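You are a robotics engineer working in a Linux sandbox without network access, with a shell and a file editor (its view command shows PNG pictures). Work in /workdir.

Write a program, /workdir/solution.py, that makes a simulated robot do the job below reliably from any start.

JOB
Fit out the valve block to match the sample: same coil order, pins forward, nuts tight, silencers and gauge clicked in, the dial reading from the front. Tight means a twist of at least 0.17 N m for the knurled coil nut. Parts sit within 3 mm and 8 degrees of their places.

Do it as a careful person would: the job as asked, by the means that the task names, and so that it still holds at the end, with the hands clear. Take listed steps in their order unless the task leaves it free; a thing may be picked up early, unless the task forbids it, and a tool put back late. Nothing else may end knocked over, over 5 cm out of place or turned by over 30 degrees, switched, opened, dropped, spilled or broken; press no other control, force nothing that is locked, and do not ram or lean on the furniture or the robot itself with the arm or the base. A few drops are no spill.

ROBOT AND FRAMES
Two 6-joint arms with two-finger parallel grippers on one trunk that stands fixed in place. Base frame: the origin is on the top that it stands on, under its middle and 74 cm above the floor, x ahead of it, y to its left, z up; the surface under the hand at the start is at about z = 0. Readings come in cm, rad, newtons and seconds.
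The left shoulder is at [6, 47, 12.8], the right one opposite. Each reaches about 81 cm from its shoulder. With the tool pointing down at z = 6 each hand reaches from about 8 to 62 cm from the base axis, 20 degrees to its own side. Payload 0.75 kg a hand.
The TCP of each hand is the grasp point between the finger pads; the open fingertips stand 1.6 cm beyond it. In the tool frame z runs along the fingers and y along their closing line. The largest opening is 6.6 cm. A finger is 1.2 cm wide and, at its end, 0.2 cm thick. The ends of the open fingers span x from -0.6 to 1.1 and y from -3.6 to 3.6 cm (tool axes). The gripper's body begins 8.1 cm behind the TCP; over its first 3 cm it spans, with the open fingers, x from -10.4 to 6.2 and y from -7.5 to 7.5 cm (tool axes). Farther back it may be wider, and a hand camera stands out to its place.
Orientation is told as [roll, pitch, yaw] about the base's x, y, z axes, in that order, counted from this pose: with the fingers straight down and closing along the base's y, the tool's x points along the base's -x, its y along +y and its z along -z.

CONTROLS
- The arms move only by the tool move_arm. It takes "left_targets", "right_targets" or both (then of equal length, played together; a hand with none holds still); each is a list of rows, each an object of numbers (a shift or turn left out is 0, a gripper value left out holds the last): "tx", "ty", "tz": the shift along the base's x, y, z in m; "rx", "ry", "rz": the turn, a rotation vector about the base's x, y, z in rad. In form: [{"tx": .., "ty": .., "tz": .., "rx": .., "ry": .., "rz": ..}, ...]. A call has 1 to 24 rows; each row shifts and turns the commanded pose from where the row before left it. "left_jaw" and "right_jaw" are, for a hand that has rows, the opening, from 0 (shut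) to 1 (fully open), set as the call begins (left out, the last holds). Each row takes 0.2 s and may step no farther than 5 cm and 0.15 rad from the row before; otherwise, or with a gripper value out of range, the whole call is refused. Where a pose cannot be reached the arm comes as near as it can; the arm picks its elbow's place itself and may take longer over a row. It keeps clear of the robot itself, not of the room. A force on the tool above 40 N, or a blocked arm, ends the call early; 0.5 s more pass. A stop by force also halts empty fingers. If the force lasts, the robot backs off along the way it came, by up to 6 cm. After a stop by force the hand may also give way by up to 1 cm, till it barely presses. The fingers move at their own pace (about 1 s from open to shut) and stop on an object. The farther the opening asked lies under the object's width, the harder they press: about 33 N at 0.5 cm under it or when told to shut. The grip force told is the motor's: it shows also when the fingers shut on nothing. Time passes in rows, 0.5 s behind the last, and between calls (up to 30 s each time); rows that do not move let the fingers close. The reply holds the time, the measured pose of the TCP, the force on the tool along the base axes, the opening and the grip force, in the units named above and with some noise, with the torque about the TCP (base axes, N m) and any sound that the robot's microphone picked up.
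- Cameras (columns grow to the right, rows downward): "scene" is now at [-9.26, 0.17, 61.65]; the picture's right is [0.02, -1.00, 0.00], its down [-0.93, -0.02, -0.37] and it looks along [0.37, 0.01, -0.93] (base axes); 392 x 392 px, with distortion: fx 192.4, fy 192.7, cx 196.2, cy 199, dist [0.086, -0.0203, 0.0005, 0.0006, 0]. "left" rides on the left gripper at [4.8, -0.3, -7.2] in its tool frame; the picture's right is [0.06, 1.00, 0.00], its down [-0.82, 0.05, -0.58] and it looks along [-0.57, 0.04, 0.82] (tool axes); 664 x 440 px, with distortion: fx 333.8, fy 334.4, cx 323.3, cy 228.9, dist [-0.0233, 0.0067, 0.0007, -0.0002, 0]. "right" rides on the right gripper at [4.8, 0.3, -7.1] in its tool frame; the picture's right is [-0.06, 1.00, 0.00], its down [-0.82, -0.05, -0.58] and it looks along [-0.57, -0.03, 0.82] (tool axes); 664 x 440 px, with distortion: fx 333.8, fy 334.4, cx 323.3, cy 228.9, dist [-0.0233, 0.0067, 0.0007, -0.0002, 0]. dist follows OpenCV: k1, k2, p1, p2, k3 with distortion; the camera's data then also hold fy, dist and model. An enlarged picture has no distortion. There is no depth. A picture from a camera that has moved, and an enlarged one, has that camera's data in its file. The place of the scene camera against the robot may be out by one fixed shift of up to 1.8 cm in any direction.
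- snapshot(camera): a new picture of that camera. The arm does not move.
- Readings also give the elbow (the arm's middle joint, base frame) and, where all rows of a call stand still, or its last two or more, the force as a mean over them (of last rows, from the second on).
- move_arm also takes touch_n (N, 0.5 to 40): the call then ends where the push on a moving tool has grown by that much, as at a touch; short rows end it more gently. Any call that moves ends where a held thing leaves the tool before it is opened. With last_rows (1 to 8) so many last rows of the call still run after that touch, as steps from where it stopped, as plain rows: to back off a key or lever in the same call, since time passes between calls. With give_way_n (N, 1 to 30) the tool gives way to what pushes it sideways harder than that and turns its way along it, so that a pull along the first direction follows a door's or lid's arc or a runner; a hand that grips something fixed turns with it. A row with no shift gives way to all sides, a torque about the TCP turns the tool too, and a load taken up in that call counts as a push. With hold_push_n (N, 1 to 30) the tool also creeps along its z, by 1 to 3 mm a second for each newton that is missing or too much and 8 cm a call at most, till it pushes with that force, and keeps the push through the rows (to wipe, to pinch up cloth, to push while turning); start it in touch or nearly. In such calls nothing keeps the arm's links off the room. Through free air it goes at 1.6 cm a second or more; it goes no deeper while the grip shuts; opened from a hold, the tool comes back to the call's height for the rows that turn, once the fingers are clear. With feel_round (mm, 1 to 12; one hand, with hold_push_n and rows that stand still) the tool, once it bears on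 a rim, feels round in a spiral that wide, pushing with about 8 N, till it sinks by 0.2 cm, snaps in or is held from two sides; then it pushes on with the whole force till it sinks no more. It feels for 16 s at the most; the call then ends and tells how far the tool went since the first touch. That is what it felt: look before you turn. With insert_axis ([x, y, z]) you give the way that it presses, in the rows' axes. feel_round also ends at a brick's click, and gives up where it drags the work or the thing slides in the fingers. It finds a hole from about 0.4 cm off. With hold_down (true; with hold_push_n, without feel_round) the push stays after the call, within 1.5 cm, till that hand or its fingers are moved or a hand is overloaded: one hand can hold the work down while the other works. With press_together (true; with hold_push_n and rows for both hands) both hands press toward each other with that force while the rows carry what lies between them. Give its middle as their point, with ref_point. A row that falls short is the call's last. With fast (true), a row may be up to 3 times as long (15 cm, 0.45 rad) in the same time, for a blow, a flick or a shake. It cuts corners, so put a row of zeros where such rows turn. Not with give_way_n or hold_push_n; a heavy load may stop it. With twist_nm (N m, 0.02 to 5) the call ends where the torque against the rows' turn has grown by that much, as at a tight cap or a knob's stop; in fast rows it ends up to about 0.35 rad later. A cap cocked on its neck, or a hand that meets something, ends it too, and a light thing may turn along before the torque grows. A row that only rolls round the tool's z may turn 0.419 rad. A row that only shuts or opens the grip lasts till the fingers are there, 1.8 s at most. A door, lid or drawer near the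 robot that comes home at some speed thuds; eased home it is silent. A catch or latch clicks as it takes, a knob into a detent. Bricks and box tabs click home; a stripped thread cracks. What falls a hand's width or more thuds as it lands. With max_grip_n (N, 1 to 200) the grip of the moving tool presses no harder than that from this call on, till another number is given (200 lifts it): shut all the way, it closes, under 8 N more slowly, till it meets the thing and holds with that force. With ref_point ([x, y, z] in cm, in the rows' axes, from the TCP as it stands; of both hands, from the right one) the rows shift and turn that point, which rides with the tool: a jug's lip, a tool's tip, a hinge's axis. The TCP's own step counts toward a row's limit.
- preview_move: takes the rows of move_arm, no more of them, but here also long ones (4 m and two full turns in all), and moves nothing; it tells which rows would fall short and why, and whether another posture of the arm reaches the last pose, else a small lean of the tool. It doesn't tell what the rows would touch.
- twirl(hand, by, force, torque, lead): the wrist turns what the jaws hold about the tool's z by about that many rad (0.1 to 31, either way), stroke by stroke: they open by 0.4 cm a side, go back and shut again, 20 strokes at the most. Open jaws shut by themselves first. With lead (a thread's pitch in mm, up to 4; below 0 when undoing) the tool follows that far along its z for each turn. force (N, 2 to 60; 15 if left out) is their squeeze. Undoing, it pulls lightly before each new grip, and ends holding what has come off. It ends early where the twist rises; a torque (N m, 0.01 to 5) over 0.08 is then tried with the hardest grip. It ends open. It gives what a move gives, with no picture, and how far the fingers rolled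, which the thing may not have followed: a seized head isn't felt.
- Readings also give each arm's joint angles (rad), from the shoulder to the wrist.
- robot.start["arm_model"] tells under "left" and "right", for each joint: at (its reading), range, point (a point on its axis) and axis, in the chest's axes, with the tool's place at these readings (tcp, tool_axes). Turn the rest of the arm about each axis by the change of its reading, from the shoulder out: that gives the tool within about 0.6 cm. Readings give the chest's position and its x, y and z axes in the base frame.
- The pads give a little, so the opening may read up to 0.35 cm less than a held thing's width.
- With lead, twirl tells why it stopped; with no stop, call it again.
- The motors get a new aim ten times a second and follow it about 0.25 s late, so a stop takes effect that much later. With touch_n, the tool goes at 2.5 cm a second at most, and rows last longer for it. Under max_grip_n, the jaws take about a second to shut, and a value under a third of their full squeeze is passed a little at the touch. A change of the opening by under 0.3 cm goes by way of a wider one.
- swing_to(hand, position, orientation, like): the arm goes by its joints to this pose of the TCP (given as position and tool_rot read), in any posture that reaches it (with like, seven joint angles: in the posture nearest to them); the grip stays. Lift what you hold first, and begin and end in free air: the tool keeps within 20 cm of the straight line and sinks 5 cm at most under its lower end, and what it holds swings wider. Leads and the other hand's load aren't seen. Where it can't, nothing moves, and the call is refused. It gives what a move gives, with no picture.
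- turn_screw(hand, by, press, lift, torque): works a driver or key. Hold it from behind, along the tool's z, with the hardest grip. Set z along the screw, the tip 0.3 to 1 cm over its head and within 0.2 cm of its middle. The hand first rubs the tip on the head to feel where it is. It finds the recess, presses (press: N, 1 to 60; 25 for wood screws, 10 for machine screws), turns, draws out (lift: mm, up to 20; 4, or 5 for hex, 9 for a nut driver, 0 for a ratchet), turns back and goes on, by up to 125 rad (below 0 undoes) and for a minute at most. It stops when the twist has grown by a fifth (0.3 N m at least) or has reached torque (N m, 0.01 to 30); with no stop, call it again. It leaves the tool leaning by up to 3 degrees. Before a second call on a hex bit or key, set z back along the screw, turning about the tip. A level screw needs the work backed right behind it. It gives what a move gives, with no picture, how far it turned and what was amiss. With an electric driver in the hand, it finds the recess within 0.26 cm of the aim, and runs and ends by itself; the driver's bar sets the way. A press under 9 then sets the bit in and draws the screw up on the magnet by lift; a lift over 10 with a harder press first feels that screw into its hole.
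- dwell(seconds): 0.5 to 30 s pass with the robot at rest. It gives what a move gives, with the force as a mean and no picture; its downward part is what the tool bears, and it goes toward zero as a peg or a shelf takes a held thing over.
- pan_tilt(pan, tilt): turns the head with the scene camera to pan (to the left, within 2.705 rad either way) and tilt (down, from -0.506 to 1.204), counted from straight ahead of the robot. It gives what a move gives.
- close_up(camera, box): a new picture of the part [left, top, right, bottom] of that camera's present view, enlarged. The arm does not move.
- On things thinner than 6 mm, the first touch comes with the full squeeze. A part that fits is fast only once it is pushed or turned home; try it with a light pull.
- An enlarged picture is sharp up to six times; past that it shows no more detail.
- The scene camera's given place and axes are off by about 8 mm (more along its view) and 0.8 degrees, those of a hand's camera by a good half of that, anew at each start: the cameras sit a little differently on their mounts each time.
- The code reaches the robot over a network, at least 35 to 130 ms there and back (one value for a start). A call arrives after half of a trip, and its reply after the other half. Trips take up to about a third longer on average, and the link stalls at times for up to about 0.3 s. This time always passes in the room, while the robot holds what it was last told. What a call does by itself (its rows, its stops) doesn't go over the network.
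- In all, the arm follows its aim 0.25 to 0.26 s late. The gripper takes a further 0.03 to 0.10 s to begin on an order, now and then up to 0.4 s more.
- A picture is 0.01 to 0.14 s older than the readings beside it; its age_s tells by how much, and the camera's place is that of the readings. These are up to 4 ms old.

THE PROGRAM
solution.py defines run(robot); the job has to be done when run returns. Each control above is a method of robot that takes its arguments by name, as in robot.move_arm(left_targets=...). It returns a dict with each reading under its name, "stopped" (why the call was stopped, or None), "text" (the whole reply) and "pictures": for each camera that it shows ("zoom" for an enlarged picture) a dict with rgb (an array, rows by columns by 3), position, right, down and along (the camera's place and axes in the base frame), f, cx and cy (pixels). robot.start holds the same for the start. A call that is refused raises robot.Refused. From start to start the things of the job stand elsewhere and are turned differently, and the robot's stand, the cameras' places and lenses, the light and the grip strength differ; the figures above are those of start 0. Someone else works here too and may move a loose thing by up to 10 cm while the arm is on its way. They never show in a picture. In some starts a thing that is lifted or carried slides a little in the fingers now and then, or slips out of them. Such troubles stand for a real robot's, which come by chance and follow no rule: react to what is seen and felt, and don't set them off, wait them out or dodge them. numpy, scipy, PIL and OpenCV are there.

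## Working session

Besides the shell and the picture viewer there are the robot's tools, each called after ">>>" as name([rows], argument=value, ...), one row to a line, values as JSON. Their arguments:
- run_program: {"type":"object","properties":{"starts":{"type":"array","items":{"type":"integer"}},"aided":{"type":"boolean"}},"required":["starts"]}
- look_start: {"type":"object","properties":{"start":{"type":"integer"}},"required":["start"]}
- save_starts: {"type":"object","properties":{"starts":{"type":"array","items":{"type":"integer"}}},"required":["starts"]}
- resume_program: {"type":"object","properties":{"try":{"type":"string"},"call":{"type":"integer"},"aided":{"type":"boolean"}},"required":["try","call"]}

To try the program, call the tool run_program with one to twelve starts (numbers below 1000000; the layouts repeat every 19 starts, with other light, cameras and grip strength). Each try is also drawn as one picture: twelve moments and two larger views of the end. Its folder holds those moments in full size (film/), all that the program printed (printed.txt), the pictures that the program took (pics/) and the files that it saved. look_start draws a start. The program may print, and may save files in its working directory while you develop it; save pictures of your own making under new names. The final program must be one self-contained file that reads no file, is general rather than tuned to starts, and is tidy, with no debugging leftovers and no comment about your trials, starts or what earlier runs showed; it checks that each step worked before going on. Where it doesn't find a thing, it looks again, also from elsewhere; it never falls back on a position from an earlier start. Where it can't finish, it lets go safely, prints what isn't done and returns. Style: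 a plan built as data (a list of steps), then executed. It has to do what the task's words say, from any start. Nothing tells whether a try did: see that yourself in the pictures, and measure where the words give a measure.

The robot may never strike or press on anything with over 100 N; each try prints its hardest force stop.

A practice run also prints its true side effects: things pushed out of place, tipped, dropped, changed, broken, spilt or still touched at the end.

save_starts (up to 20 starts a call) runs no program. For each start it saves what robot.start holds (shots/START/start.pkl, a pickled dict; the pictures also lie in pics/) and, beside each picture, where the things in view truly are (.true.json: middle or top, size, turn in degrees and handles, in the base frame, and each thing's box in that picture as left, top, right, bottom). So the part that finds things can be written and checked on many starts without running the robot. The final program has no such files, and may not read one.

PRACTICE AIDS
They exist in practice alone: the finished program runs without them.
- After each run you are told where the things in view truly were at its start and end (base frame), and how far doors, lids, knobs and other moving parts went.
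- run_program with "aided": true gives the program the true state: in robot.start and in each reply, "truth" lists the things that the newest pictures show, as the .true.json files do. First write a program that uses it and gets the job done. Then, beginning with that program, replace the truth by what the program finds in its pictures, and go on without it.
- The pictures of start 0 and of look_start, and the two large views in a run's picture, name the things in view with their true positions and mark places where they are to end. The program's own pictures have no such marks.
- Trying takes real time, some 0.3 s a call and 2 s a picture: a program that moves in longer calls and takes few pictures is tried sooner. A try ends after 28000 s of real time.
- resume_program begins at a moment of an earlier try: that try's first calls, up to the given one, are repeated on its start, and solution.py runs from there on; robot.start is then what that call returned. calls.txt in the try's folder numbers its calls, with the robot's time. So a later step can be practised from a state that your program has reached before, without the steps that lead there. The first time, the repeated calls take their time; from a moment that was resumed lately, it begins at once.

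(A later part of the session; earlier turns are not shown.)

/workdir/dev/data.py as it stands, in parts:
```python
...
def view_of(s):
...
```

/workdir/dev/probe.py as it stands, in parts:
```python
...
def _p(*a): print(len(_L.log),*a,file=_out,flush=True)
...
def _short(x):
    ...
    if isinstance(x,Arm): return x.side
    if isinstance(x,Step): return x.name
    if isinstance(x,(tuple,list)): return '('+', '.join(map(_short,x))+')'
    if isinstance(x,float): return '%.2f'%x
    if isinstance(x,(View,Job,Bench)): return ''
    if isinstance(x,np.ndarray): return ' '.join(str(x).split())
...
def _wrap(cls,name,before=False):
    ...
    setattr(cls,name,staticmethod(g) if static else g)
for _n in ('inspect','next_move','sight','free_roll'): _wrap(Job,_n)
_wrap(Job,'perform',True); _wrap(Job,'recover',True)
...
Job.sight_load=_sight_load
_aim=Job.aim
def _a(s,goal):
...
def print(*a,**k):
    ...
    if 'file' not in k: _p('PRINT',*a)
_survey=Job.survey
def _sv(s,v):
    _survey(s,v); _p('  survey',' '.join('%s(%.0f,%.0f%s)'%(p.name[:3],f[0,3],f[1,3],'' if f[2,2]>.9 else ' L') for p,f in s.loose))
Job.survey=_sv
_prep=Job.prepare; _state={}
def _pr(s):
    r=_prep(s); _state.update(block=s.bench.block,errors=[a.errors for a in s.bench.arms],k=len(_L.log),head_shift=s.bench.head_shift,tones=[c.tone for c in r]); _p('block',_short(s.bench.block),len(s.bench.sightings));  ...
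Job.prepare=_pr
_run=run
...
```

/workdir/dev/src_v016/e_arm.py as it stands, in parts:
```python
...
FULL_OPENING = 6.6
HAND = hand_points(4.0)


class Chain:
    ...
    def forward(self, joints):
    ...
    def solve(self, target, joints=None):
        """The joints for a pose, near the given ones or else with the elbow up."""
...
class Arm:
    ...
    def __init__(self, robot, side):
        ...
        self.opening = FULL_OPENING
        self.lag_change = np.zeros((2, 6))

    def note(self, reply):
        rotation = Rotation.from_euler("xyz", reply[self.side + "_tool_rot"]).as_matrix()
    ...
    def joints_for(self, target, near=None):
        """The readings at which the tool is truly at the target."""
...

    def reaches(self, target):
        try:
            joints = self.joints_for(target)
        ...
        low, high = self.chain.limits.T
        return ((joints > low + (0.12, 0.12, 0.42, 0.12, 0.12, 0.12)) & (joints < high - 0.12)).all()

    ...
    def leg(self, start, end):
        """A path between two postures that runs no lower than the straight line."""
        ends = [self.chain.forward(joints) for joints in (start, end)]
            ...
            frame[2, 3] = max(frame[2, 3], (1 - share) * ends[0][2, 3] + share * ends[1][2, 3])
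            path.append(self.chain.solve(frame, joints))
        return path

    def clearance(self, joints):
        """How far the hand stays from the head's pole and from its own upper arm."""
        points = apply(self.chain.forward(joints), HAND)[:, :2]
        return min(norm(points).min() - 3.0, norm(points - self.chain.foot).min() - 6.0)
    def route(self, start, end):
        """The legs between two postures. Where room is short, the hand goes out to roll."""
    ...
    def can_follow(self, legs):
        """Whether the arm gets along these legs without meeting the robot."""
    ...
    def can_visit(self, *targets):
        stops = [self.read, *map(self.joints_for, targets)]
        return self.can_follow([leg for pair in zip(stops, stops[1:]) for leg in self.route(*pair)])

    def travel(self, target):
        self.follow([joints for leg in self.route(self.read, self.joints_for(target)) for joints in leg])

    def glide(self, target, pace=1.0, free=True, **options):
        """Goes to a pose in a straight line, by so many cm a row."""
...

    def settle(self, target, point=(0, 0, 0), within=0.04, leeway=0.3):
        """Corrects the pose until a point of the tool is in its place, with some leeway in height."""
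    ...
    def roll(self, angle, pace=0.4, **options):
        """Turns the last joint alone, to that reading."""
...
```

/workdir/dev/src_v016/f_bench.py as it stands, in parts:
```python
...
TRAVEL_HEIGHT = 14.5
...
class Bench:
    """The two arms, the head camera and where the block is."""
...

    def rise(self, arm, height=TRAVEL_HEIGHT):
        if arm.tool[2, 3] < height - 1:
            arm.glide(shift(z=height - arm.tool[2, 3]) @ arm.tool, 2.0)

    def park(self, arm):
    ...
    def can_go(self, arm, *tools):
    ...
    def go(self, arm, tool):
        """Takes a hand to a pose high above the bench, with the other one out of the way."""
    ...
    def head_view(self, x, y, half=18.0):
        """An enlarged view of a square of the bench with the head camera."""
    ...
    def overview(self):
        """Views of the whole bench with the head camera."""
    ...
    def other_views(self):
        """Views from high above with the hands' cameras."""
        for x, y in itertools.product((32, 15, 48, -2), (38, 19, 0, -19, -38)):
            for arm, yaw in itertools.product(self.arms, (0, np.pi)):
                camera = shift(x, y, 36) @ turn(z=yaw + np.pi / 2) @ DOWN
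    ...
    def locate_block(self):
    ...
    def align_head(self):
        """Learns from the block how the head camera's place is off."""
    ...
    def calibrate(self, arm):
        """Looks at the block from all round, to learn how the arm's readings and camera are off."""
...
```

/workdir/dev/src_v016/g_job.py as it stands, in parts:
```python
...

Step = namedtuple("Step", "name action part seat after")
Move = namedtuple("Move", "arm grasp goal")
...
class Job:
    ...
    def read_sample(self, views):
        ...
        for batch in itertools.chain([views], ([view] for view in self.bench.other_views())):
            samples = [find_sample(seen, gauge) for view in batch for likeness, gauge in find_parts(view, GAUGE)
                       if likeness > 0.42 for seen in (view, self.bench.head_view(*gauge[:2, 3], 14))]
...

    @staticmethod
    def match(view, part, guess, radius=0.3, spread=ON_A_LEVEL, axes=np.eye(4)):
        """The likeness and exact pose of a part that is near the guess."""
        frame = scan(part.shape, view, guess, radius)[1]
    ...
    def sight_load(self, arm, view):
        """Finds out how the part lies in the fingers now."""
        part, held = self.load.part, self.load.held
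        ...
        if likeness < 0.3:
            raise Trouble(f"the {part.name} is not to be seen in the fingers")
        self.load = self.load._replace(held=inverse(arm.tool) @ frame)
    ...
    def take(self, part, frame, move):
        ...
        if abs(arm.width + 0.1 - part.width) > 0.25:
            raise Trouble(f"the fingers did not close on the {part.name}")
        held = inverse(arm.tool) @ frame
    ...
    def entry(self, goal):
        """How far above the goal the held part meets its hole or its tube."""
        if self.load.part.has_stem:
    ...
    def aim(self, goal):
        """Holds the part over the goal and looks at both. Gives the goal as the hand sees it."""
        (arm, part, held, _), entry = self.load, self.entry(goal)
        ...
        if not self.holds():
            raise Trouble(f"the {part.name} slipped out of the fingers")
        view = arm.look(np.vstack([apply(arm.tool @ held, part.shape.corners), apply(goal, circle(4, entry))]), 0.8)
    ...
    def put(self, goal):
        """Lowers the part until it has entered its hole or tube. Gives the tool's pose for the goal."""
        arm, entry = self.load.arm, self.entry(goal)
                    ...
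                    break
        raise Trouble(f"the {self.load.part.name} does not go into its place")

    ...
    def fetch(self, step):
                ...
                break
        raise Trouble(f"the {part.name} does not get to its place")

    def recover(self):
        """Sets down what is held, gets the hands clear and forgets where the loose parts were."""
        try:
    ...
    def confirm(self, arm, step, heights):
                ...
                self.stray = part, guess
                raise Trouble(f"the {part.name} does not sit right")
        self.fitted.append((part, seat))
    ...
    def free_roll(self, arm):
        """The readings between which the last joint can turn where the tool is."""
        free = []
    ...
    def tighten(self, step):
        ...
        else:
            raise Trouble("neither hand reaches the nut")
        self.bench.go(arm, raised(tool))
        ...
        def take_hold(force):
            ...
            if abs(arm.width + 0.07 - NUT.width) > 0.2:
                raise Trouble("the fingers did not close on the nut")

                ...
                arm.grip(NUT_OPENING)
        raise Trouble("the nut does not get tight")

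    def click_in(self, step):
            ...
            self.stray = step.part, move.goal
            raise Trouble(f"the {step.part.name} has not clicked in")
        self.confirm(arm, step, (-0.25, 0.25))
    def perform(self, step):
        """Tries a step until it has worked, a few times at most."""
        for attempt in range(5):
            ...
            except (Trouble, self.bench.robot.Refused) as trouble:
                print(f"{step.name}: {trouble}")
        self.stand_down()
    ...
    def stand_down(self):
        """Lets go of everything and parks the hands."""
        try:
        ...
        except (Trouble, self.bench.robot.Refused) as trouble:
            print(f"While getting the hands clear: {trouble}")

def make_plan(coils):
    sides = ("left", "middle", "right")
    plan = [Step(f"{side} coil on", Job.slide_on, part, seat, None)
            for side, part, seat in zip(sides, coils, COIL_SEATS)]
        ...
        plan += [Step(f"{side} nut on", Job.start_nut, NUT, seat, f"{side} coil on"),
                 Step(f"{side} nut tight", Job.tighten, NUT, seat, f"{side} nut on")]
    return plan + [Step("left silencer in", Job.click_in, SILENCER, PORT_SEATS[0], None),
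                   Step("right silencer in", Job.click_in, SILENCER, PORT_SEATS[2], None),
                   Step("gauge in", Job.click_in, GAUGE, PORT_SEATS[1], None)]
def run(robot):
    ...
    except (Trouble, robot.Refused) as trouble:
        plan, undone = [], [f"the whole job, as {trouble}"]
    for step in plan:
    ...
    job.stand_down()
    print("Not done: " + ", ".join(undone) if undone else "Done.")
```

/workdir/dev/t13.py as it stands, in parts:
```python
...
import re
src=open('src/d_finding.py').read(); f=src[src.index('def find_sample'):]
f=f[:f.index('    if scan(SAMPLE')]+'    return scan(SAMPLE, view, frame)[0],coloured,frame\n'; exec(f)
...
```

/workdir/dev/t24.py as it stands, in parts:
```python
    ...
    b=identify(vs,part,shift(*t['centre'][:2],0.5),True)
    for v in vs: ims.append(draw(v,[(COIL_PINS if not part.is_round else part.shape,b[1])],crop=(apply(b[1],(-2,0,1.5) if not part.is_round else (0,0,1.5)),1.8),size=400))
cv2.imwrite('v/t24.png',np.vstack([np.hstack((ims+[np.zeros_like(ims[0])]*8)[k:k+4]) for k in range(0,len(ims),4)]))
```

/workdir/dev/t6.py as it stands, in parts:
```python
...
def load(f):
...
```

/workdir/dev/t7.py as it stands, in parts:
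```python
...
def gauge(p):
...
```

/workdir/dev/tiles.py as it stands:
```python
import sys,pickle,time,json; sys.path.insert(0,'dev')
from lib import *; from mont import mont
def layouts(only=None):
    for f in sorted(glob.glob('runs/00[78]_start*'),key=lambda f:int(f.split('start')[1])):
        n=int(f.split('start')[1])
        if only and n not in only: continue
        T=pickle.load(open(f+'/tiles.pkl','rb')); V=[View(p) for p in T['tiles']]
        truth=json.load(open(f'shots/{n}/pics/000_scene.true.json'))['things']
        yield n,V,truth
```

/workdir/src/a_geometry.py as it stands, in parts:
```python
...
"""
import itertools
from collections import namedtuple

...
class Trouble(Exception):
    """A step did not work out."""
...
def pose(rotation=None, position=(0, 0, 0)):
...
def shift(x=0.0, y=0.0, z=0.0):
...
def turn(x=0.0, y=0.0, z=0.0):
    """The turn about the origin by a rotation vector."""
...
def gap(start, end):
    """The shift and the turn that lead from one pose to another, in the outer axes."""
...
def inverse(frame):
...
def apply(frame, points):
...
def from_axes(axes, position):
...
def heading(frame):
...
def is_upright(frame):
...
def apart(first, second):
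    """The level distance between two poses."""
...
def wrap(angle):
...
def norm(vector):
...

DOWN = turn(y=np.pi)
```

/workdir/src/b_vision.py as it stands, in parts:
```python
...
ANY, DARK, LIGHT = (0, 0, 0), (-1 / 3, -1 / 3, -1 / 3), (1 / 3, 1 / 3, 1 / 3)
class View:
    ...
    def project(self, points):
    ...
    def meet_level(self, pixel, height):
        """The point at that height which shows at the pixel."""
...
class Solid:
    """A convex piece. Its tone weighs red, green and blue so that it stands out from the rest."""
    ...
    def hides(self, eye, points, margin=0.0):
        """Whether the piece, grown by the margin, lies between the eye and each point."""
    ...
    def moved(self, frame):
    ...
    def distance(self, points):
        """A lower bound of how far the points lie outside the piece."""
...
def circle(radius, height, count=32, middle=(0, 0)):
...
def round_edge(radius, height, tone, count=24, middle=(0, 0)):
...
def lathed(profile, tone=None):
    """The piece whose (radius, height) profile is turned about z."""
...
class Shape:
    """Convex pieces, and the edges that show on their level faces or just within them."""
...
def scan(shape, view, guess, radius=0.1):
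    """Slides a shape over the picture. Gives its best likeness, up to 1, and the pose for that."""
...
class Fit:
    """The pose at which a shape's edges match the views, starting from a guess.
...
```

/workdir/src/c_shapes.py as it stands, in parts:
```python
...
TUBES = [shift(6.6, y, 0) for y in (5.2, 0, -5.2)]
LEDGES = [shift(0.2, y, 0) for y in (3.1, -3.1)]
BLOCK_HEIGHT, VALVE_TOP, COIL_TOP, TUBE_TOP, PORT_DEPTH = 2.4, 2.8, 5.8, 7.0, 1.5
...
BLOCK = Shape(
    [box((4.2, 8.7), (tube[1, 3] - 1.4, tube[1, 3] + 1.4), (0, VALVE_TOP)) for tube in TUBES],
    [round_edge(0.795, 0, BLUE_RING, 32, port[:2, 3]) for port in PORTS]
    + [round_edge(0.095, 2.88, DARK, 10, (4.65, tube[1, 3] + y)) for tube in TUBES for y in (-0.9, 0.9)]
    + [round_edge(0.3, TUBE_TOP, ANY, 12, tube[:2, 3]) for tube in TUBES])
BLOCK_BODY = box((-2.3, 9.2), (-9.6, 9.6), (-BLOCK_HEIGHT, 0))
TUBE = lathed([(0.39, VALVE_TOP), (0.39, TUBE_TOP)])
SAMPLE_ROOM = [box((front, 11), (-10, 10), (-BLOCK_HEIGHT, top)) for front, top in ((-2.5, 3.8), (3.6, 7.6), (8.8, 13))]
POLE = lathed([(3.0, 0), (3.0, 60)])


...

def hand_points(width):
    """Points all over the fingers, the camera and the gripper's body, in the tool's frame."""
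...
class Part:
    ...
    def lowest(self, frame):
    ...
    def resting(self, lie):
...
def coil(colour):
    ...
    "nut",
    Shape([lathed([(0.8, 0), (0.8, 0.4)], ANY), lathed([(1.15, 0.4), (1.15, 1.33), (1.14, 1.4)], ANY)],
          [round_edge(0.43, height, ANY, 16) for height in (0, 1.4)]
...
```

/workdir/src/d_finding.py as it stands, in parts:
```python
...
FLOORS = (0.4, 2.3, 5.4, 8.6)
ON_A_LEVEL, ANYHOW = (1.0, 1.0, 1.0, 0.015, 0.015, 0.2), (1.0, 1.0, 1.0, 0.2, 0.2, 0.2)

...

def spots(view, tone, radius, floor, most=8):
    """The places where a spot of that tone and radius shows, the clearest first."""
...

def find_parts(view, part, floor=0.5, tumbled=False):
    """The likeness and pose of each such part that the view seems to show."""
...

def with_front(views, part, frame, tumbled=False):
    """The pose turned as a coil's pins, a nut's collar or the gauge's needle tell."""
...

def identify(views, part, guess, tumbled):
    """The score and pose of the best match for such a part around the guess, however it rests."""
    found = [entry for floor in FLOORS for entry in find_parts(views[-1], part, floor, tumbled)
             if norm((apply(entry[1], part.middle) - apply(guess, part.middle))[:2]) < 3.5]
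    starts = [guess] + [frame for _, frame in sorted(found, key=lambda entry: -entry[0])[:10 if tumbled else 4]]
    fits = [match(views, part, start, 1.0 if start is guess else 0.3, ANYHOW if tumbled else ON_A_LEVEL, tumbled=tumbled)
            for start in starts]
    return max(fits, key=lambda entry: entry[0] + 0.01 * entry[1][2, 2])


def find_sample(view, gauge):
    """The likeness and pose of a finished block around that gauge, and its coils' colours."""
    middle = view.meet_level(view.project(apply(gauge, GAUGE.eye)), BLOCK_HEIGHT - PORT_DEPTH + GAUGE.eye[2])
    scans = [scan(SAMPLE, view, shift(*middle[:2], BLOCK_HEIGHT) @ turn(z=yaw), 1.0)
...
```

```bash
cd /workdir && python - <<'E'
p='src/d_finding.py'; s=open(p).read()
a=s.index('def identify('); b=s.index('def find_sample(')
s=s[:a]+'''def identify(views, part, guess, tumbled):
    """The score and pose of the best match for such a part around the guess, however it rests."""
    middle = apply(guess, part.middle)
    spread = ANYHOW if tumbled else ON_A_LEVEL
    fits = [match(views, part, guess, 1.0, spread, tumbled=tumbled)]
    for ordered in itertools.permutations(views):
        found = [entry for floor in FLOORS for entry in find_parts(ordered[-1], part, floor, tumbled, middle)]
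        fits += [match(ordered, part, frame, 0.3, spread, tumbled=tumbled)
                 for _, frame in sorted(found, key=lambda entry: -entry[0])[:20 if tumbled else 4]]
    return max(fits, key=lambda entry: entry[0])


'''+s[b:]
a=s.index('def find_parts('); b=s.index('def with_front(')
s=s[:a]+'''def find_parts(view, part, floor=0.5, tumbled=False, near=None):
    """The likeness and pose of each such part that the view seems to show, anywhere or near a point."""
    found = []
    for tone in [part.tone] + [DARK] * (tumbled and part is GAUGE):
        for pixel in spots(view, tone, part.spot, floor):
            if near is not None and norm((view.meet_level(pixel, floor + part.middle[2]) - near)[:2]) > 4:
                continue
            best = {}
            for way in part.ways_to_rest(tumbled):
                eye = apply(way, part.eye if is_upright(way) else part.middle)
                guess = shift(*view.meet_level(pixel, floor + eye[2]) - eye) @ way
                likeness, frame = scan(part.shape, view, guess, max(1.2, part.spot * tumbled))
                lie = tuple(way[2].round(1))
                if likeness > best.get(lie, [0])[0] and has_colour(view, part, frame):
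                    best[lie] = likeness, frame
            found += best.values()
    return found


'''+s[b:]
open(p,'w').write(s)
E
python dev/t23.py 0 44 > v/a.txt 2>&1 & python dev/t23.py 44 88 > v/b.txt 2>&1; wait; cat v/a.txt v/b.txt
```

```text
0 green valve co true tilt 90 foot 0.0 | usual 0.62 tilt 3 | tumbled 0.86 tilt 90 low 0.02 up [0. 1. 0.] off [ 0.3 -1.1  0. ] 3s
2 orange valve c true tilt 90 foot 0.0 | usual 0.51 tilt 0 | tumbled 0.81 tilt 90 low -0.08 up [ 0.01 -1.   -0.  ] off [-0.6 -0.2 -0.1] 3s
4 blue valve coi true tilt 0 foot 2.4 | usual 0.39 tilt 1 | tumbled 0.52 tilt 1 low 2.47 up [-0.   -0.01  1.  ] off [ 0.5 -0.1  0.4] 3s
6 knurled coil n true tilt 0 foot 0.0 | usual 0.80 tilt 2 | tumbled 0.80 tilt 2 low 0.05 up [ 0.02 -0.02  1.  ] off [-0.  -0.1  0.2] 4s
8 knurled coil n true tilt 0 foot 0.0 | usual 0.80 tilt 2 | tumbled 0.80 tilt 3 low 0.10 up [ 0.03 -0.04  1.  ] off [ 0.4 -0.6  0.3] 3s
10 knurled coil n true tilt 0 foot 5.4 | usual 0.81 tilt 2 | tumbled 0.79 tilt 4 low 5.38 up [-0.01  0.08  1.  ] off [-0.2 -0.3  0.2] 4s
12 silencer true tilt 90 foot -0.1 | usual 0.91 tilt 92 | tumbled 0.90 tilt 92 low -0.10 up [-1.    0.   -0.04] off [-0.6  0.8 -0.1] 4s
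14 silencer true tilt 90 foot -0.1 | usual 0.88 tilt 93 | tumbled 0.89 tilt 92 low -0.06 up [-1.   -0.   -0.03] off [ 0.6 -0.1 -0. ] 4s
16 pressure gauge true tilt 81 foot -1.0 | usual 0.15 tilt 0 | tumbled 0.69 tilt 81 low 0.05 up [-0.99 -0.    0.16] off [-0.4  0.9  0.1] 8s
18 green valve co true tilt 90 foot 0.8 | usual 0.66 tilt 3 | tumbled 0.89 tilt 90 low 0.74 up [-1.    0.   -0.01] off [ 0.5 -0.2 -0.7] 2s
20 orange valve c true tilt 153 foot 0.0 | usual 0.68 tilt 4 | tumbled 0.95 tilt 155 low -0.02 up [-0.43 -0.   -0.9 ] off [ 0.4 -0.2 -0.6] 3s
22 blue valve coi true tilt 0 foot 2.4 | usual 0.91 tilt 0 | tumbled 0.86 tilt 0 low 2.31 up [0.01 0.   1.  ] off [-0.2  0.4  0.2] 4s
24 knurled coil n true tilt 90 foot 0.4 | usual 0.56 tilt 3 | tumbled 0.74 tilt 89 low 0.62 up [-1.    0.    0.01] off [ 0.4  0.1 -0.2] 3s
26 knurled coil n true tilt 0 foot 0.8 | usual 0.80 tilt 2 | tumbled 0.78 tilt 2 low 0.69 up [ 0.03 -0.01  1.  ] off [0.3 0.  0.1] 3s
28 knurled coil n true tilt 0 foot 2.4 | usual 0.68 tilt 2 | tumbled 0.70 tilt 3 low 2.34 up [0.02 0.04 1.  ] off [-0.1 -0.2  0.1] 4s
30 silencer true tilt 108 foot 2.0 | usual 0.68 tilt 91 | tumbled 0.77 tilt 110 low 2.17 up [-0.94  0.   -0.34] off [-0.6  0.7 -0.4] 4s
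32 silencer true tilt 0 foot 2.2 | usual 0.71 tilt 0 | tumbled 0.76 tilt 0 low 2.16 up [ 0. -0.  1.] off [-0.3 -0.2  1. ] 3s
34 pressure gauge true tilt 90 foot -0.7 | usual 0.13 tilt 1 | tumbled 0.71 tilt 91 low -0.21 up [-1.   -0.   -0.02] off [ 0.4 -1.1 -0.2] 7s
36 green valve co true tilt 0 foot 0.0 | usual 0.93 tilt 0 | tumbled 0.91 tilt 0 low -0.01 up [0.01 0.   1.  ] off [-0.1  0.6  0.3] 3s
38 orange valve c true tilt 180 foot 0.0 | usual 0.94 tilt 0 | tumbled 0.94 tilt 179 low -0.02 up [ 0.01  0.   -1.  ] off [-0.9 -0.2 -0.3] 3s
40 blue valve coi true tilt 90 foot 0.0 | usual 0.51 tilt 1 | tumbled 0.84 tilt 90 low -0.00 up [-0.  1. -0.] off [-0.3  0.6 -0. ] 3s
42 knurled coil n true tilt 180 foot 0.0 | usual 0.75 tilt 2 | tumbled 0.71 tilt 179 low 0.04 up [-0.01 -0.02 -1.  ] off [-0.2 -0.1 -0.1] 3s
44 knurled coil n true tilt 90 foot -0.3 | usual 0.43 tilt 2 | tumbled 0.57 tilt 90 low -0.07 up [-1. -0.  0.] off [-0.  -0.1 -0.1] 3s
46 knurled coil n true tilt 90 foot -0.3 | usual 0.75 tilt 1 | tumbled 0.75 tilt 179 low 0.02 up [-0.01  0.   -1.  ] off [ 1.1 -5.  -0.6] 4s
48 silencer true tilt 0 foot 0.0 | usual 0.71 tilt 0 | tumbled 0.71 tilt 0 low 0.02 up [-0. -0.  1.] off [-0.2 -0.1  1. ] 4s
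50 silencer true tilt 90 foot -0.2 | usual 0.85 tilt 92 | tumbled 0.84 tilt 93 low 0.02 up [-1.    0.   -0.05] off [-1.2  0.2  0. ] 5s
52 pressure gauge true tilt 180 foot 0.0 | usual 0.57 tilt 2 | tumbled 0.86 tilt 180 low -0.02 up [-0.01  0.01 -1.  ] off [-0.  -0.1 -1.2] 8s
54 green valve co true tilt 0 foot 0.8 | usual 0.92 tilt 0 | tumbled 0.89 tilt 0 low 0.82 up [0. 0. 1.] off [ 0.8 -0.2  0.3] 3s
56 orange valve c true tilt 0 foot 0.8 | usual 0.94 tilt 0 | tumbled 0.93 tilt 1 low 0.79 up [0.   0.01 1.  ] off [0.2 0.4 0.3] 4s
58 blue valve coi true tilt 0 foot 2.4 | usual 0.88 tilt 0 | tumbled 0.91 tilt 1 low 2.35 up [ 0.   -0.01  1.  ] off [ 0.6 -0.2  0.3] 6s
60 knurled coil n true tilt 0 foot 2.4 | usual 0.77 tilt 3 | tumbled 0.74 tilt 2 low 2.38 up [ 0.01 -0.04  1.  ] off [ 0.  -0.2  0.2] 3s
62 knurled coil n true tilt 0 foot 0.8 | usual 0.80 tilt 3 | tumbled 0.81 tilt 3 low 0.87 up [ 0.03 -0.04  1.  ] off [ 0.3 -0.1  0.3] 3s
64 knurled coil n true tilt 180 foot 0.0 | usual 0.75 tilt 1 | tumbled 0.72 tilt 179 low -0.05 up [ 0.    0.02 -1.  ] off [ 0.1 -0.1 -0.2] 3s
66 silencer true tilt 0 foot 0.0 | usual 0.67 tilt 0 | tumbled 0.72 tilt 0 low -0.03 up [-0.  0.  1.] off [ 0.  -0.1  1. ] 5s
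68 silencer true tilt 0 foot 2.2 | usual 0.72 tilt 0 | tumbled 0.73 tilt 0 low 2.18 up [ 0. -0.  1.] off [-0.1 -0.3  1. ] 4s
70 pressure gauge true tilt 100 foot -0.2 | usual 0.20 tilt 1 | tumbled 0.66 tilt 101 low -0.07 up [-0.98 -0.   -0.2 ] off [-1.3 -0.5 -0.3] 9s
72 green valve co true tilt 0 foot 0.8 | usual 0.93 tilt 0 | tumbled 0.92 tilt 0 low 0.86 up [0. 0. 1.] off [0.7 0.3 0.4] 3s
74 orange valve c true tilt 90 foot 0.0 | usual 0.58 tilt 2 | tumbled 0.94 tilt 91 low -0.02 up [ 0.01 -1.   -0.02] off [-0.5 -0.3  0. ] 3s
76 blue valve coi true tilt 90 foot 0.0 | usual 0.53 tilt 1 | tumbled 0.84 tilt 90 low -0.01 up [0.01 1.   0.  ] off [-0.4 -0.2 -0. ] 3s
78 knurled coil n true tilt 0 foot 0.0 | usual 0.79 tilt 3 | tumbled 0.82 tilt 3 low -0.03 up [ 0.04 -0.02  1.  ] off [ 0.1 -0.   0.2] 4s
80 knurled coil n true tilt 180 foot 0.0 | usual 0.75 tilt 2 | tumbled 0.72 tilt 179 low 0.05 up [ 0.01  0.   -1.  ] off [ 0.1  0.  -0.1] 2s
82 silencer true tilt 0 foot 0.0 | usual 0.72 tilt 0 | tumbled 0.75 tilt 0 low -0.09 up [ 0. -0.  1.] off [0.1 0.1 0.9] 3s
84 silencer true tilt 119 foot -0.4 | usual 0.51 tilt 90 | tumbled 0.82 tilt 119 low -0.09 up [-0.88 -0.   -0.48] off [ 1.  -0.3 -0.6] 5s
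86 pressure gauge true tilt 90 foot -0.1 | usual 0.15 tilt 1 | tumbled 0.63 tilt 91 low -0.13 up [-1.    0.   -0.01] off [-0.4  1.1 -0.1] 8s
```

```bash
cd /workdir && python - <<'E'
p='src/d_finding.py'; s=open(p).read()
s=s.replace('''    return max(fits, key=lambda entry: entry[0])

''','''    return max(fits, key=lambda entry: entry[0] * (norm((apply(entry[1], part.middle) - middle)[:2]) < 3.5))

''',1)
open(p,'w').write(s)
E
sed -i 's/else (0,0,1.5)),1.8)/else part.middle),1.6)/' dev/t24.py; python dev/t24.py 24 46 6 62 42 44
```

```text
(no output)
```

View /workdir/v/t24.png

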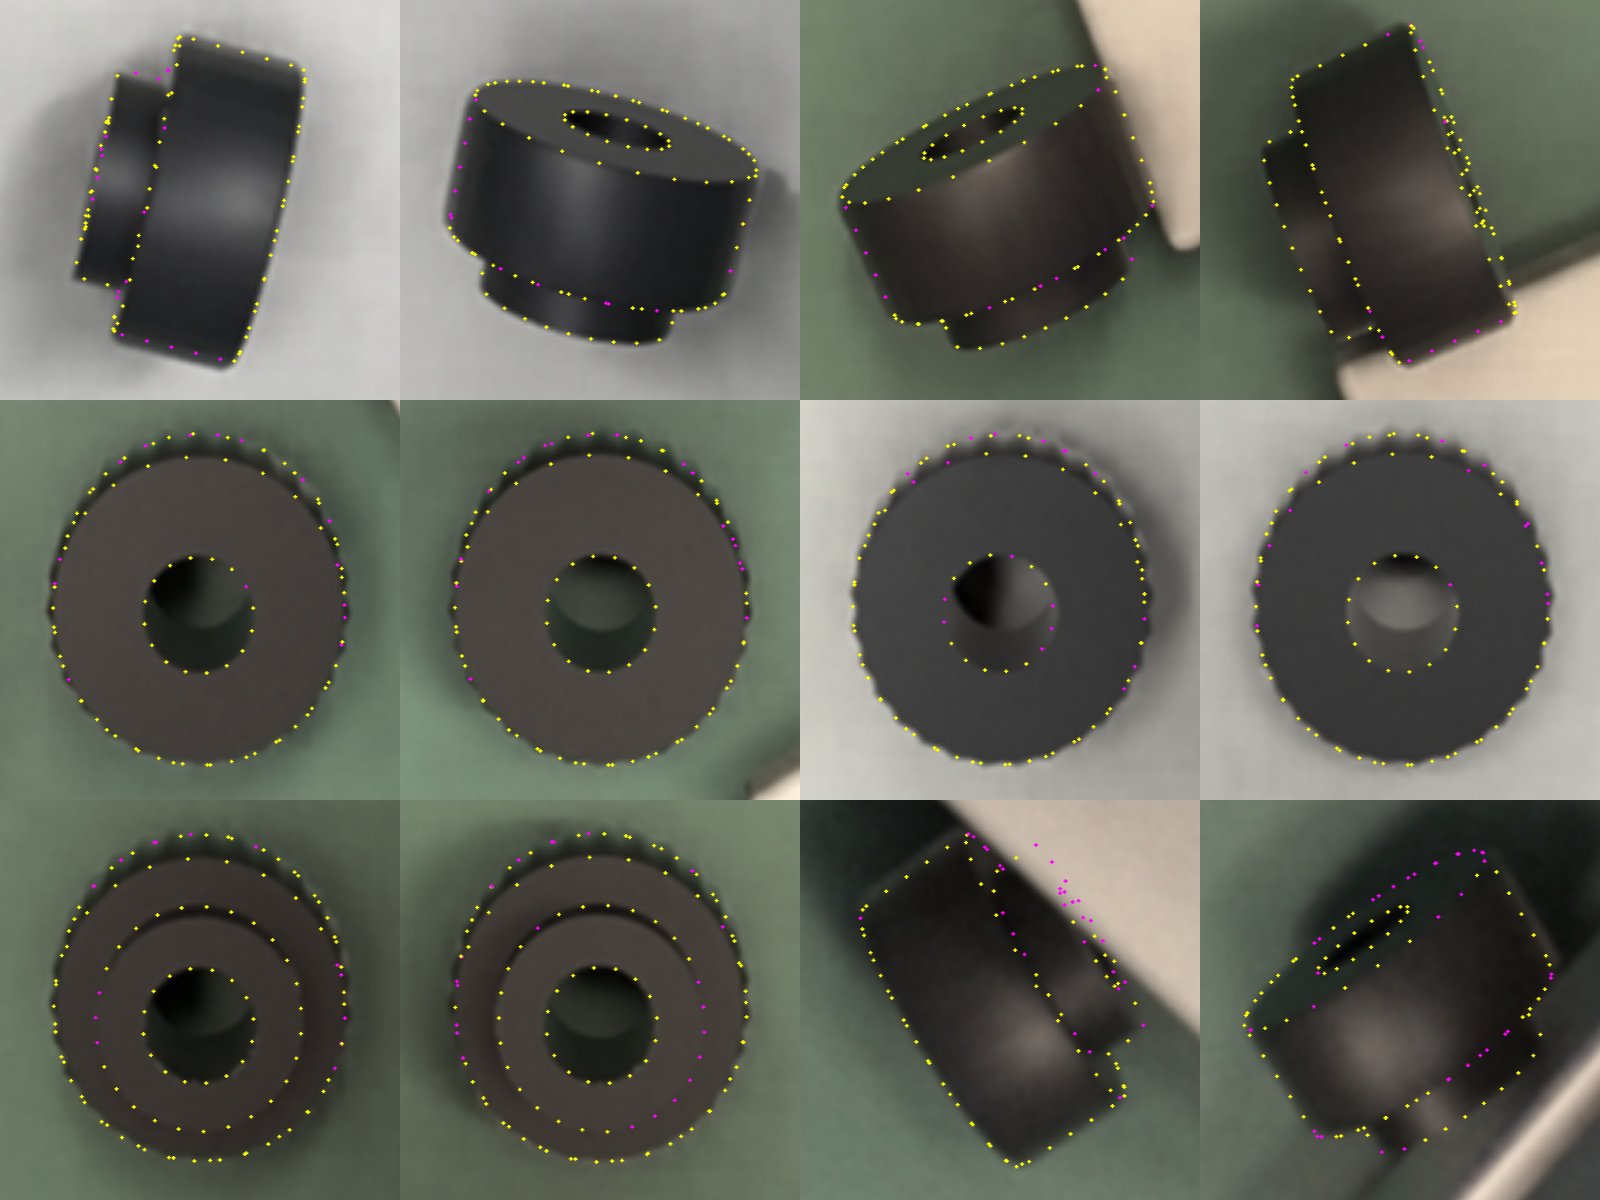

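```bash
cd /workdir && cat > dev/t27.py <<'E'
import sys,pickle,time; sys.path.insert(0,'dev')
from data import *
T=pickle.load(open('dev/tumbled.pkl','rb'))
items=[]
for i in (6,8,10,26,28,60,62,78):
    (s,t),(s2,t2)=T[i],T[i+1]; vs=[view_of(s),view_of(s2)]
    f=identify(vs[:1],NUT,shift(*t['centre'][:2],0.5),False)[1]; items.append((vs,shift(*f[:2,3],t['foot_top_z'][0])))
for r,top,rim,hole in [(1.15,1.33,1.14,.43),(1.17,1.33,1.14,.43),(1.18,1.33,1.14,.43),(1.17,1.39,1.14,.43),(1.17,1.33,1.13,.425),(1.18,1.3,1.13,.425),(1.17,1.33,1.15,.42)]:
    NUT.shape=Shape([lathed([(0.8, 0), (0.8, 0.4)], ANY), lathed([(r, 0.4), (r, top), (rim, 1.4)], ANY)],[round_edge(hole, h, ANY, 16) for h in (0, 1.4)]+ [round_edge(rim, h, ANY, 24) for h in (0.4, 1.4)])
    o=[]
    for vs,g in items:
        for v in vs:
            sc,f=match([v],NUT,g,0.5); a=v.camera[:3,2]*(1,1,0); a/=norm(a); o.append((sc,np.degrees(f[:3,2]@a),f[2,3]-g[2,3]))
    print(r,top,rim,hole,np.mean(o,0),np.std(o,0))
E
python dev/t27.py
```

```text
1.15 1.33 1.14 0.43 [ 0.784 -1.816  0.08 ] [0.036 0.971 0.086]
1.17 1.33 1.14 0.43 [ 0.795 -1.699 -0.031] [0.036 1.16  0.109]
1.18 1.33 1.14 0.43 [ 0.788 -2.148 -0.108] [0.038 1.203 0.109]
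1.17 1.39 1.14 0.43 [ 0.787 -1.647 -0.086] [0.035 1.275 0.103]
1.17 1.33 1.13 0.425 [ 0.79  -1.98   0.067] [0.036 1.217 0.099]
1.18 1.3 1.13 0.425 [ 0.783 -2.521  0.005] [0.041 1.155 0.114]
1.17 1.33 1.15 0.42 [ 0.789 -1.241 -0.054] [0.043 1.153 0.124]
```

```bash
cd /workdir && ls shots | tr '\n' ' '; ls shots/0 shots/0/pics; python - <<'E'
import json,glob,numpy as np
for k in range(19):
    f=glob.glob(f'shots/{k}/**/*scene.true.json',recursive=True)
    if not f: continue
    d=json.load(open(f[0])); d=d if isinstance(d,list) else d.get('things',d)
    print(k,'; '.join('%s %s'%(t['name'][:11],np.round(t.get('centre',t.get('top'))[:2]).astype(int)) for t in d if not any(w in t['name'] for w in('coil','silencer','gauge'))))
E
grep -h "^[0-9]* block" runs/016*/trace.txt runs/018*/trace.txt | cut -c1-80; cat dev/t12.py | head -40
```

```text
0 1 10 11 12 13 14 15 16 17 18 2 3 4 5 6 7 8 9 shots/0:
pics
start.pkl

shots/0/pics:
000_left.json
000_left.png
000_left.true.json
000_right.json
000_right.png
000_right.true.json
000_scene.json
000_scene.png
000_scene.true.json
0 kit board [ 25 -26]; kit board [14 22]; green parts [ 56 -33]
1 kit board [ 16 -20]; kit board [23 28]; green parts [ 56 -28]
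2 kit board [21 25]; kit board [ 20 -11]
3 kit board [ 6 28]; green parts [ 46 -23]
4 kit board [ 33 -20]; kit board [18 20]; green parts [ 60 -28]
5 kit board [20 28]; kit board [ 40 -19]
6 kit board [15 27]; green parts [ 50 -28]; kit board [ 12 -23]
7 green parts [ 46 -28]; kit board [ 27 -20]; kit board [ 4 26]
8 green parts [ 50 -28]
9 kit board [23 34]; green parts [ 50 -23]
10 kit board [ 7 29]; kit board [ 20 -19]; green parts [ 50 -23]
11 kit board [18 25]; kit board [ 11 -23]
12 green parts [ 46 -28]; kit board [ 4 24]; kit board [ 16 -21]
13 kit board [24 20]; kit board [  8 -20]; green parts [ 50 -38]
14 kit board [10 25]; green parts [ 50 -28]
15 kit board [25 19]; kit board [ 18 -24]; green parts [ 60 -33]
16 kit board [28 22]; kit board [ 13 -24]
17 kit board [ 35 -19]; kit board [14 16]; green parts [ 56 -33]
18 kit board [19 26]; kit board [ 26 -27]; green parts [ 46 -33]
81 block [21.07 2.35 2.4 0. 0. 0.55] 18
75 block [16.54 7.06 2.4 0. 0. 0.36] 16
90 block [22.38 -3.13 2.4 0. 0. -0.15] 20
93 block [12.13 2.06 2.4 0. 0. -0.17] 19
86 block [ 17.79 2.9 2.4 0. 0. 180. ] 18
78 block [26.99 1.82 2.4 0. 0. -0.65] 17
83 block [12.49 7. 2.4 0. 0. 0.99] 18
73 block [27.41 1.96 2.4 0. 0. -0.26] 16
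85 block [16.86 2.13 2.4 0. 0. 0. ] 19
90 block [11.84 1.95 2.4 0. 0. -0.52] 19
87 block [16.73 1.82 2.4 0. 0. -0.21] 19
74 block [17.83 7.09 2.4 0. 0. 0.3 ] 16
88 block [21.77 -3.24 2.4 0. 0. -0.62] 20
80 block [16.43 -8.1 2.4 0. 0. 0.04] 17
77 block [26.73 -3.11 2.4 0. 0. 0.28] 16
84 block [21.94 -3.15 2.4 0. 0. -0.63] 19
91 block [12.02 -2.99 2.4 0. 0. 0.17] 19
77 block [26.83 1.85 2.4 0. 0. -0.49] 16
from tiles import *
import types
for n,V,truth in layouts([int(a) for a in sys.argv[1:]]):
    t0=time.time(); J=Job.__new__(Job); J.kinds=[NUT,SILENCER,GAUGE]; J.fitted=[]; J.loose=[]
    J.bench=types.SimpleNamespace(other_views=lambda:[],head_view=lambda x,y,h:min(V,key=lambda v:norm(v.project(np.array([x,y,2.]))-v.size/2)))
    sample,colours=J.read_sample(V); J.landmarks=[s.moved(sample) for s in SAMPLE_ROOM]; J.kinds+=[coil(c) for c in colours]; J.survey(V)
    print(n,' '.join('%s(%.0f,%.0f%s)'%(p.name[:3],f[0,3],f[1,3],'' if f[2,2]>.9 else ' L') for p,f in J.loose),round(time.time()-t0))
```

```bash
cd /workdir && python - <<'E'
p='src/a_geometry.py'; s=open(p).read()
s=s.replace('import itertools\n','import functools\nimport itertools\n')
s=s.replace('''DOWN = turn(y=np.pi)
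''','''DOWN = turn(y=np.pi)
SPINS = [turn(z=index * np.pi / 8) for index in range(16)]
''')
open(p,'w').write(s)

p='src/c_shapes.py'; s=open(p).read()
s=s.replace("lathed([(1.15, 0.4), (1.15, 1.33), (1.14, 1.4)], ANY)","lathed([(1.16, 0.4), (1.16, 1.33), (1.14, 1.4)], ANY)")
s=s.replace('''def hand_points(width):''','''@functools.lru_cache(None)
def hand_points(width):''')
s=s.replace('''POLE = lathed([(3.0, 0), (3.0, 60)])
''','''POLE, ARM_BASE = lathed([(3.0, 0), (3.0, 60)]), lathed([(6.5, 0), (6.5, 15)])
BROWN, BOARD_TOP = (0.73, -0.05, -0.68), 2.2
''')
open(p,'w').write(s)

p='src/d_finding.py'; s=open(p).read()
s=s.replace("(1.0, 1.0, 1.0, 0.015, 0.015, 0.2)","(1.0, 1.0, 1.0, 0.006, 0.006, 0.2)")
s=s.replace('''def spots(view''','''def find_boards(view):
    """The brown kit board, as far as the view shows it."""
    for pixels in blobs(view, view.rgb @ BROWN > 0.35 * view.rgb.mean(2), BOARD_TOP, 6, 25):
        hull = cv2.convexHull(pixels.astype(np.float32))[:, 0]
        area, outline = cv2.intersectConvexConvex(
            *(np.float32([view.meet_level(pixel, height)[:2] for pixel in hull]) for height in (0, BOARD_TOP)))
        if area > 20:
            yield Solid([(x, y, z) for x, y in outline[:, 0] for z in (-BOARD_TOP, BOARD_TOP)])


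def spots(view''')
s=s.replace('''    return max(fits, key=lambda entry: entry[0] * (norm((apply(entry[1], part.middle) - middle)[:2]) < 3.5))
''','''    score, frame = max((entry for entry in fits if norm((apply(entry[1], part.middle) - middle)[:2]) < 3.5),
                       key=lambda entry: entry[0], default=(0, guess))
    if tumbled and frame[2, 2] > 0.994:
        frame = match(views, part, shift(*frame[:3, 3]) @ turn(z=heading(frame)))[1]
    return score, frame
''')
open(p,'w').write(s)

p='src/e_arm.py'; s=open(p).read()
s=s.replace('''HAND = hand_points(4.0)
''','''LOADED_HAND = np.vstack([hand_points(4.0), (0, 0, 4.5)])
''').replace("self.chain.forward(joints), HAND)","self.chain.forward(joints), LOADED_HAND)")
s=s.replace('''        self.lag_change = np.zeros((2, 6))
''','''        self.lag_change = np.zeros((2, 6))
        self.hurdles = []
''')
s=s.replace('''    def reaches(self, target):
        try:''','''    def reaches(self, target, bend=0.42):
        """Whether the tool gets there with the elbow bent that much at least."""
        try:''').replace("(0.12, 0.12, 0.42, 0.12, 0.12, 0.12)","(0.12, 0.12, bend, 0.12, 0.12, 0.12)")
s=s.replace('''runs no lower than the straight line."""''','''runs no lower than the straight line, and over the hurdles."""''')
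s=s.replace('''            path.append(self.chain.solve(frame, joints))
''','''            while share < 1 and any(solid.distance(apply(frame, LOADED_HAND)).min() < 3 for solid in self.hurdles):
                frame[2, 3] += 1
            path.append(self.chain.solve(frame, joints))
''')
s=s.replace('''        stops = [self.read, *map(self.joints_for, targets)]
        return self.can_follow([leg for pair in zip(stops, stops[1:]) for leg in self.route(*pair)])
''','''        try:
            stops = [self.read, *map(self.joints_for, targets)]
            return self.can_follow([leg for pair in zip(stops, stops[1:]) for leg in self.route(*pair)])
        except Trouble:
            return False
''')
s=s.replace('''    def settle(self''','''    def withdraw(self, target, pace):
        """Glides to the target, drawn toward the shoulder if it is out of reach."""
        inward = self.chain.foot - target[:2, 3]
        nearer = [shift(*share * inward) @ target for share in np.arange(0, 0.2, 0.01)]
        self.glide(next((frame for frame in nearer if self.reaches(frame, 0.25)), target), pace)

    def settle(self''')
open(p,'w').write(s)

p='src/f_bench.py'; s=open(p).read()
s=s.replace("arm.glide(shift(z=height - arm.tool[2, 3]) @ arm.tool, 2.0)","arm.withdraw(shift(z=TRAVEL_HEIGHT - arm.tool[2, 3]) @ arm.tool, 2.0)").replace('''    def rise(self, arm, height=TRAVEL_HEIGHT):
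        if arm.tool[2, 3] < height - 1:''','''    @staticmethod
    def rise(arm):
        if arm.tool[2, 3] < TRAVEL_HEIGHT - 1:''')
s=s.replace('''        """Views from high above with the hands' cameras."""
        for x, y in itertools.product((32, 15, 48, -2), (38, 19, 0, -19, -38)):
''','''        """Views from high above with the hands' cameras, from the middle of the bench outward."""
        places = itertools.product((32, 15, 48, -2), (38, 19, 0, -19, -38))
        for x, y in sorted(places, key=lambda place: np.hypot(place[0] - 28, place[1])):
''')
open(p,'w').write(s)
E
git -C /workdir status >/dev/null 2>&1; rm src/g_job.py
cat > src/g_scene.py <<'E'
# ---------------------------------------------------------------------------- what stands where

def raised(tool):
    """The tool drawn back along its fingers and lifted to the height for travel."""
    back = tool @ shift(z=-3)
    return shift(z=max(TRAVEL_HEIGHT - back[2, 3], 0)) @ back


def strain(arm, tool, opening, obstacles, floor=0.0):
    """How awkward a pose of the tool is; infinite where it is out of reach or lacks room."""
    points = apply(tool, hand_points(opening))
    if tool[2, 2] > -0.5 or points[:, 2].min() < floor + 0.1:
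        return np.inf
    room = min(solid.distance(points).min() for solid in obstacles)
    if room < 0.1 or not (arm.reaches(tool) and arm.reaches(raised(tool))):
        return np.inf
    joints = arm.joints_for(tool)
    low = points[norm(points - tool[:3, 3]) > 6, 2].min()
    return (2 * max(1 - room, 0) + max(3 - low, 0) + 3 * norm(tool[:2, 2])
            + 0.1 * joints[5] ** 2 + 2 * max(1.2 - joints[2], 0))


def easiest_first(tools, opening, obstacles):
    """Of these pairs of arm and pose, those that have room and are within reach."""
    rated = [(strain(arm, tool, opening, obstacles), arm, tool) for arm, tool in tools]
    return [entry[1:] for entry in sorted(rated, key=lambda entry: entry[0]) if entry[0] < np.inf]


class Scene:
    """What is known about the things on the bench. Parts are listed as pairs of kind and pose."""

    def __init__(self, bench):
        self.bench = bench
        self.kinds = [NUT, SILENCER, GAUGE]
        self.fixed = [POLE] + [ARM_BASE.moved(shift(*arm.chain.foot)) for arm in bench.arms]
        self.sample = []
        self.tubes = []
        self.boards = []
        self.fitted = []
        self.loose = []
        self.disturbed = set()

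    def explore(self):
        """Finds the block, calibrates the arms and reads the sample. Gives its coils in their order."""
        bench = self.bench
        bench.locate_block()
        for arm in bench.arms:
            bench.calibrate(arm)
        bench.align_head()
        views = list(bench.overview())
        sample, colours = self.read_sample(views)
        self.sample = [solid.moved(sample) for solid in SAMPLE_ROOM]
        self.tubes = [TUBE.moved(bench.block @ tube) for tube in TUBES]
        self.fixed += self.sample + self.tubes + [solid.moved(bench.block) for solid in [BLOCK_BODY, *BLOCK.solids]]
        self.boards = [board for view in views for board in find_boards(view)]
        for arm in bench.arms:
            arm.hurdles = self.sample
        coils = [coil(colour) for colour in colours]
        self.kinds += coils
        self.survey(views)
        return coils

    def read_sample(self, views):
        """The sample's pose and the colours of its coils."""
        for batch in itertools.chain([views], ([view] for view in self.bench.other_views())):
            samples = [find_sample(seen, gauge) for view in batch for likeness, gauge in find_parts(view, GAUGE)
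                       if likeness > 0.42 for seen in (view, self.bench.head_view(*gauge[:2, 3], 14))]
            best = max(samples, key=lambda entry: entry[0], default=[0])
            if best[0] > 0.54:
                return best[1:]
        raise Trouble("the sample is not to be seen")

    @staticmethod
    def solids(parts):
        return [solid for part, frame in parts for solid in part.solids(frame)]

    def survey(self, views, missing=None):
        """Renews the list of loose parts where the views show the bench. A missing kind may lie anyhow."""
        found, kept = [], self.loose
        taken = [(solid, 0) for solid in self.sample + self.tubes] + [(solid, 0.6) for solid in self.solids(self.fitted)]
        for view in views:
            kept = [(part, frame) for part, frame in kept
                    if not view.holds(view.project(apply(frame, part.shape.corners)), 0.05 * view.size[1]).all()]
            for part in self.kinds:
                for likeness, frame in find_parts(view, part, tumbled=part is missing):
                    behind = view.meet_level(view.project(apply(frame, part.eye)), 0)[None]
                    hidden = any(solid.hides(view.camera[:3, 3], behind, margin)[0] for solid, margin in taken)
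                    if likeness > (0.4 if part is missing else 0.48) and not hidden:
                        found.append((likeness, part, frame))
        self.loose = []
        for part, frame in [entry[1:] for entry in sorted(found, key=lambda entry: -entry[0])] + kept:
            if all(part.overlap(frame, *other) < 0.2 for other in self.loose):
                self.loose.append((part, frame))

    def find(self, part):
        """The pose of such a part as a hand's camera sees it from close by."""
        for views in itertools.chain([None, self.bench.overview()], ([view] for view in self.bench.other_views())):
            if views:
                self.disturbed.add(part)
                self.survey(views, part)
            for guess in [frame for kind, frame in self.loose if kind is part][:4]:
                self.loose = [entry for entry in self.loose if entry[1] is not guess]
                frame = self.inspect(part, guess)
                if frame is not None:
                    return frame
        raise Trouble(f"no {part.name} is to be found")

    def close_views(self, part, guess):
        """Views of a part's place from above, each from another side."""
        middle = apply(guess, part.eye)
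        above = shift(*middle[:2], TRAVEL_HEIGHT + 1) @ turn(z=heading(guess) * part.has_front)
        tools = [(arm, above @ spin @ turn(y=lean) @ DOWN)
                 for arm in self.bench.arms for spin in SPINS[::2] for lean in (0, 0.3)]
        cameras = []
        for arm, tool in easiest_first(tools, 3.0, self.fixed):
            if all(apart(tool @ arm.mount, camera) > 6 for camera in cameras) and self.bench.can_go(arm, tool):
                self.bench.go(arm, tool)
                view = arm.look(middle, 6.5)
                view.blinds += [(solid, 0.3) for solid in self.solids(self.fitted)]
                view.blinds += [(solid, -0.5) for solid in self.sample]
                cameras.append(view.camera)
                yield view

    def inspect(self, part, guess):
        """The pose of such a part near the guess, or None. It is no longer listed as loose."""
        looks = self.close_views(part, guess)
        views = list(itertools.islice(looks, 1))
        if not views:
            return None
        score, frame = (0, guess) if part in self.disturbed else identify(views, part, guess, False)
        if score < 0.64:
            views += itertools.islice(looks, 1)
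            score, frame = identify(views, part, guess, True)
        if score < 0.52:
            return None
        self.survey(views[-1:])
        self.loose = [entry for entry in self.loose if part.overlap(frame, *entry) < 0.2]
        return frame


E
cat > src/h_planner.py <<'E'
# ---------------------------------------------------------------------------- choosing a grasp

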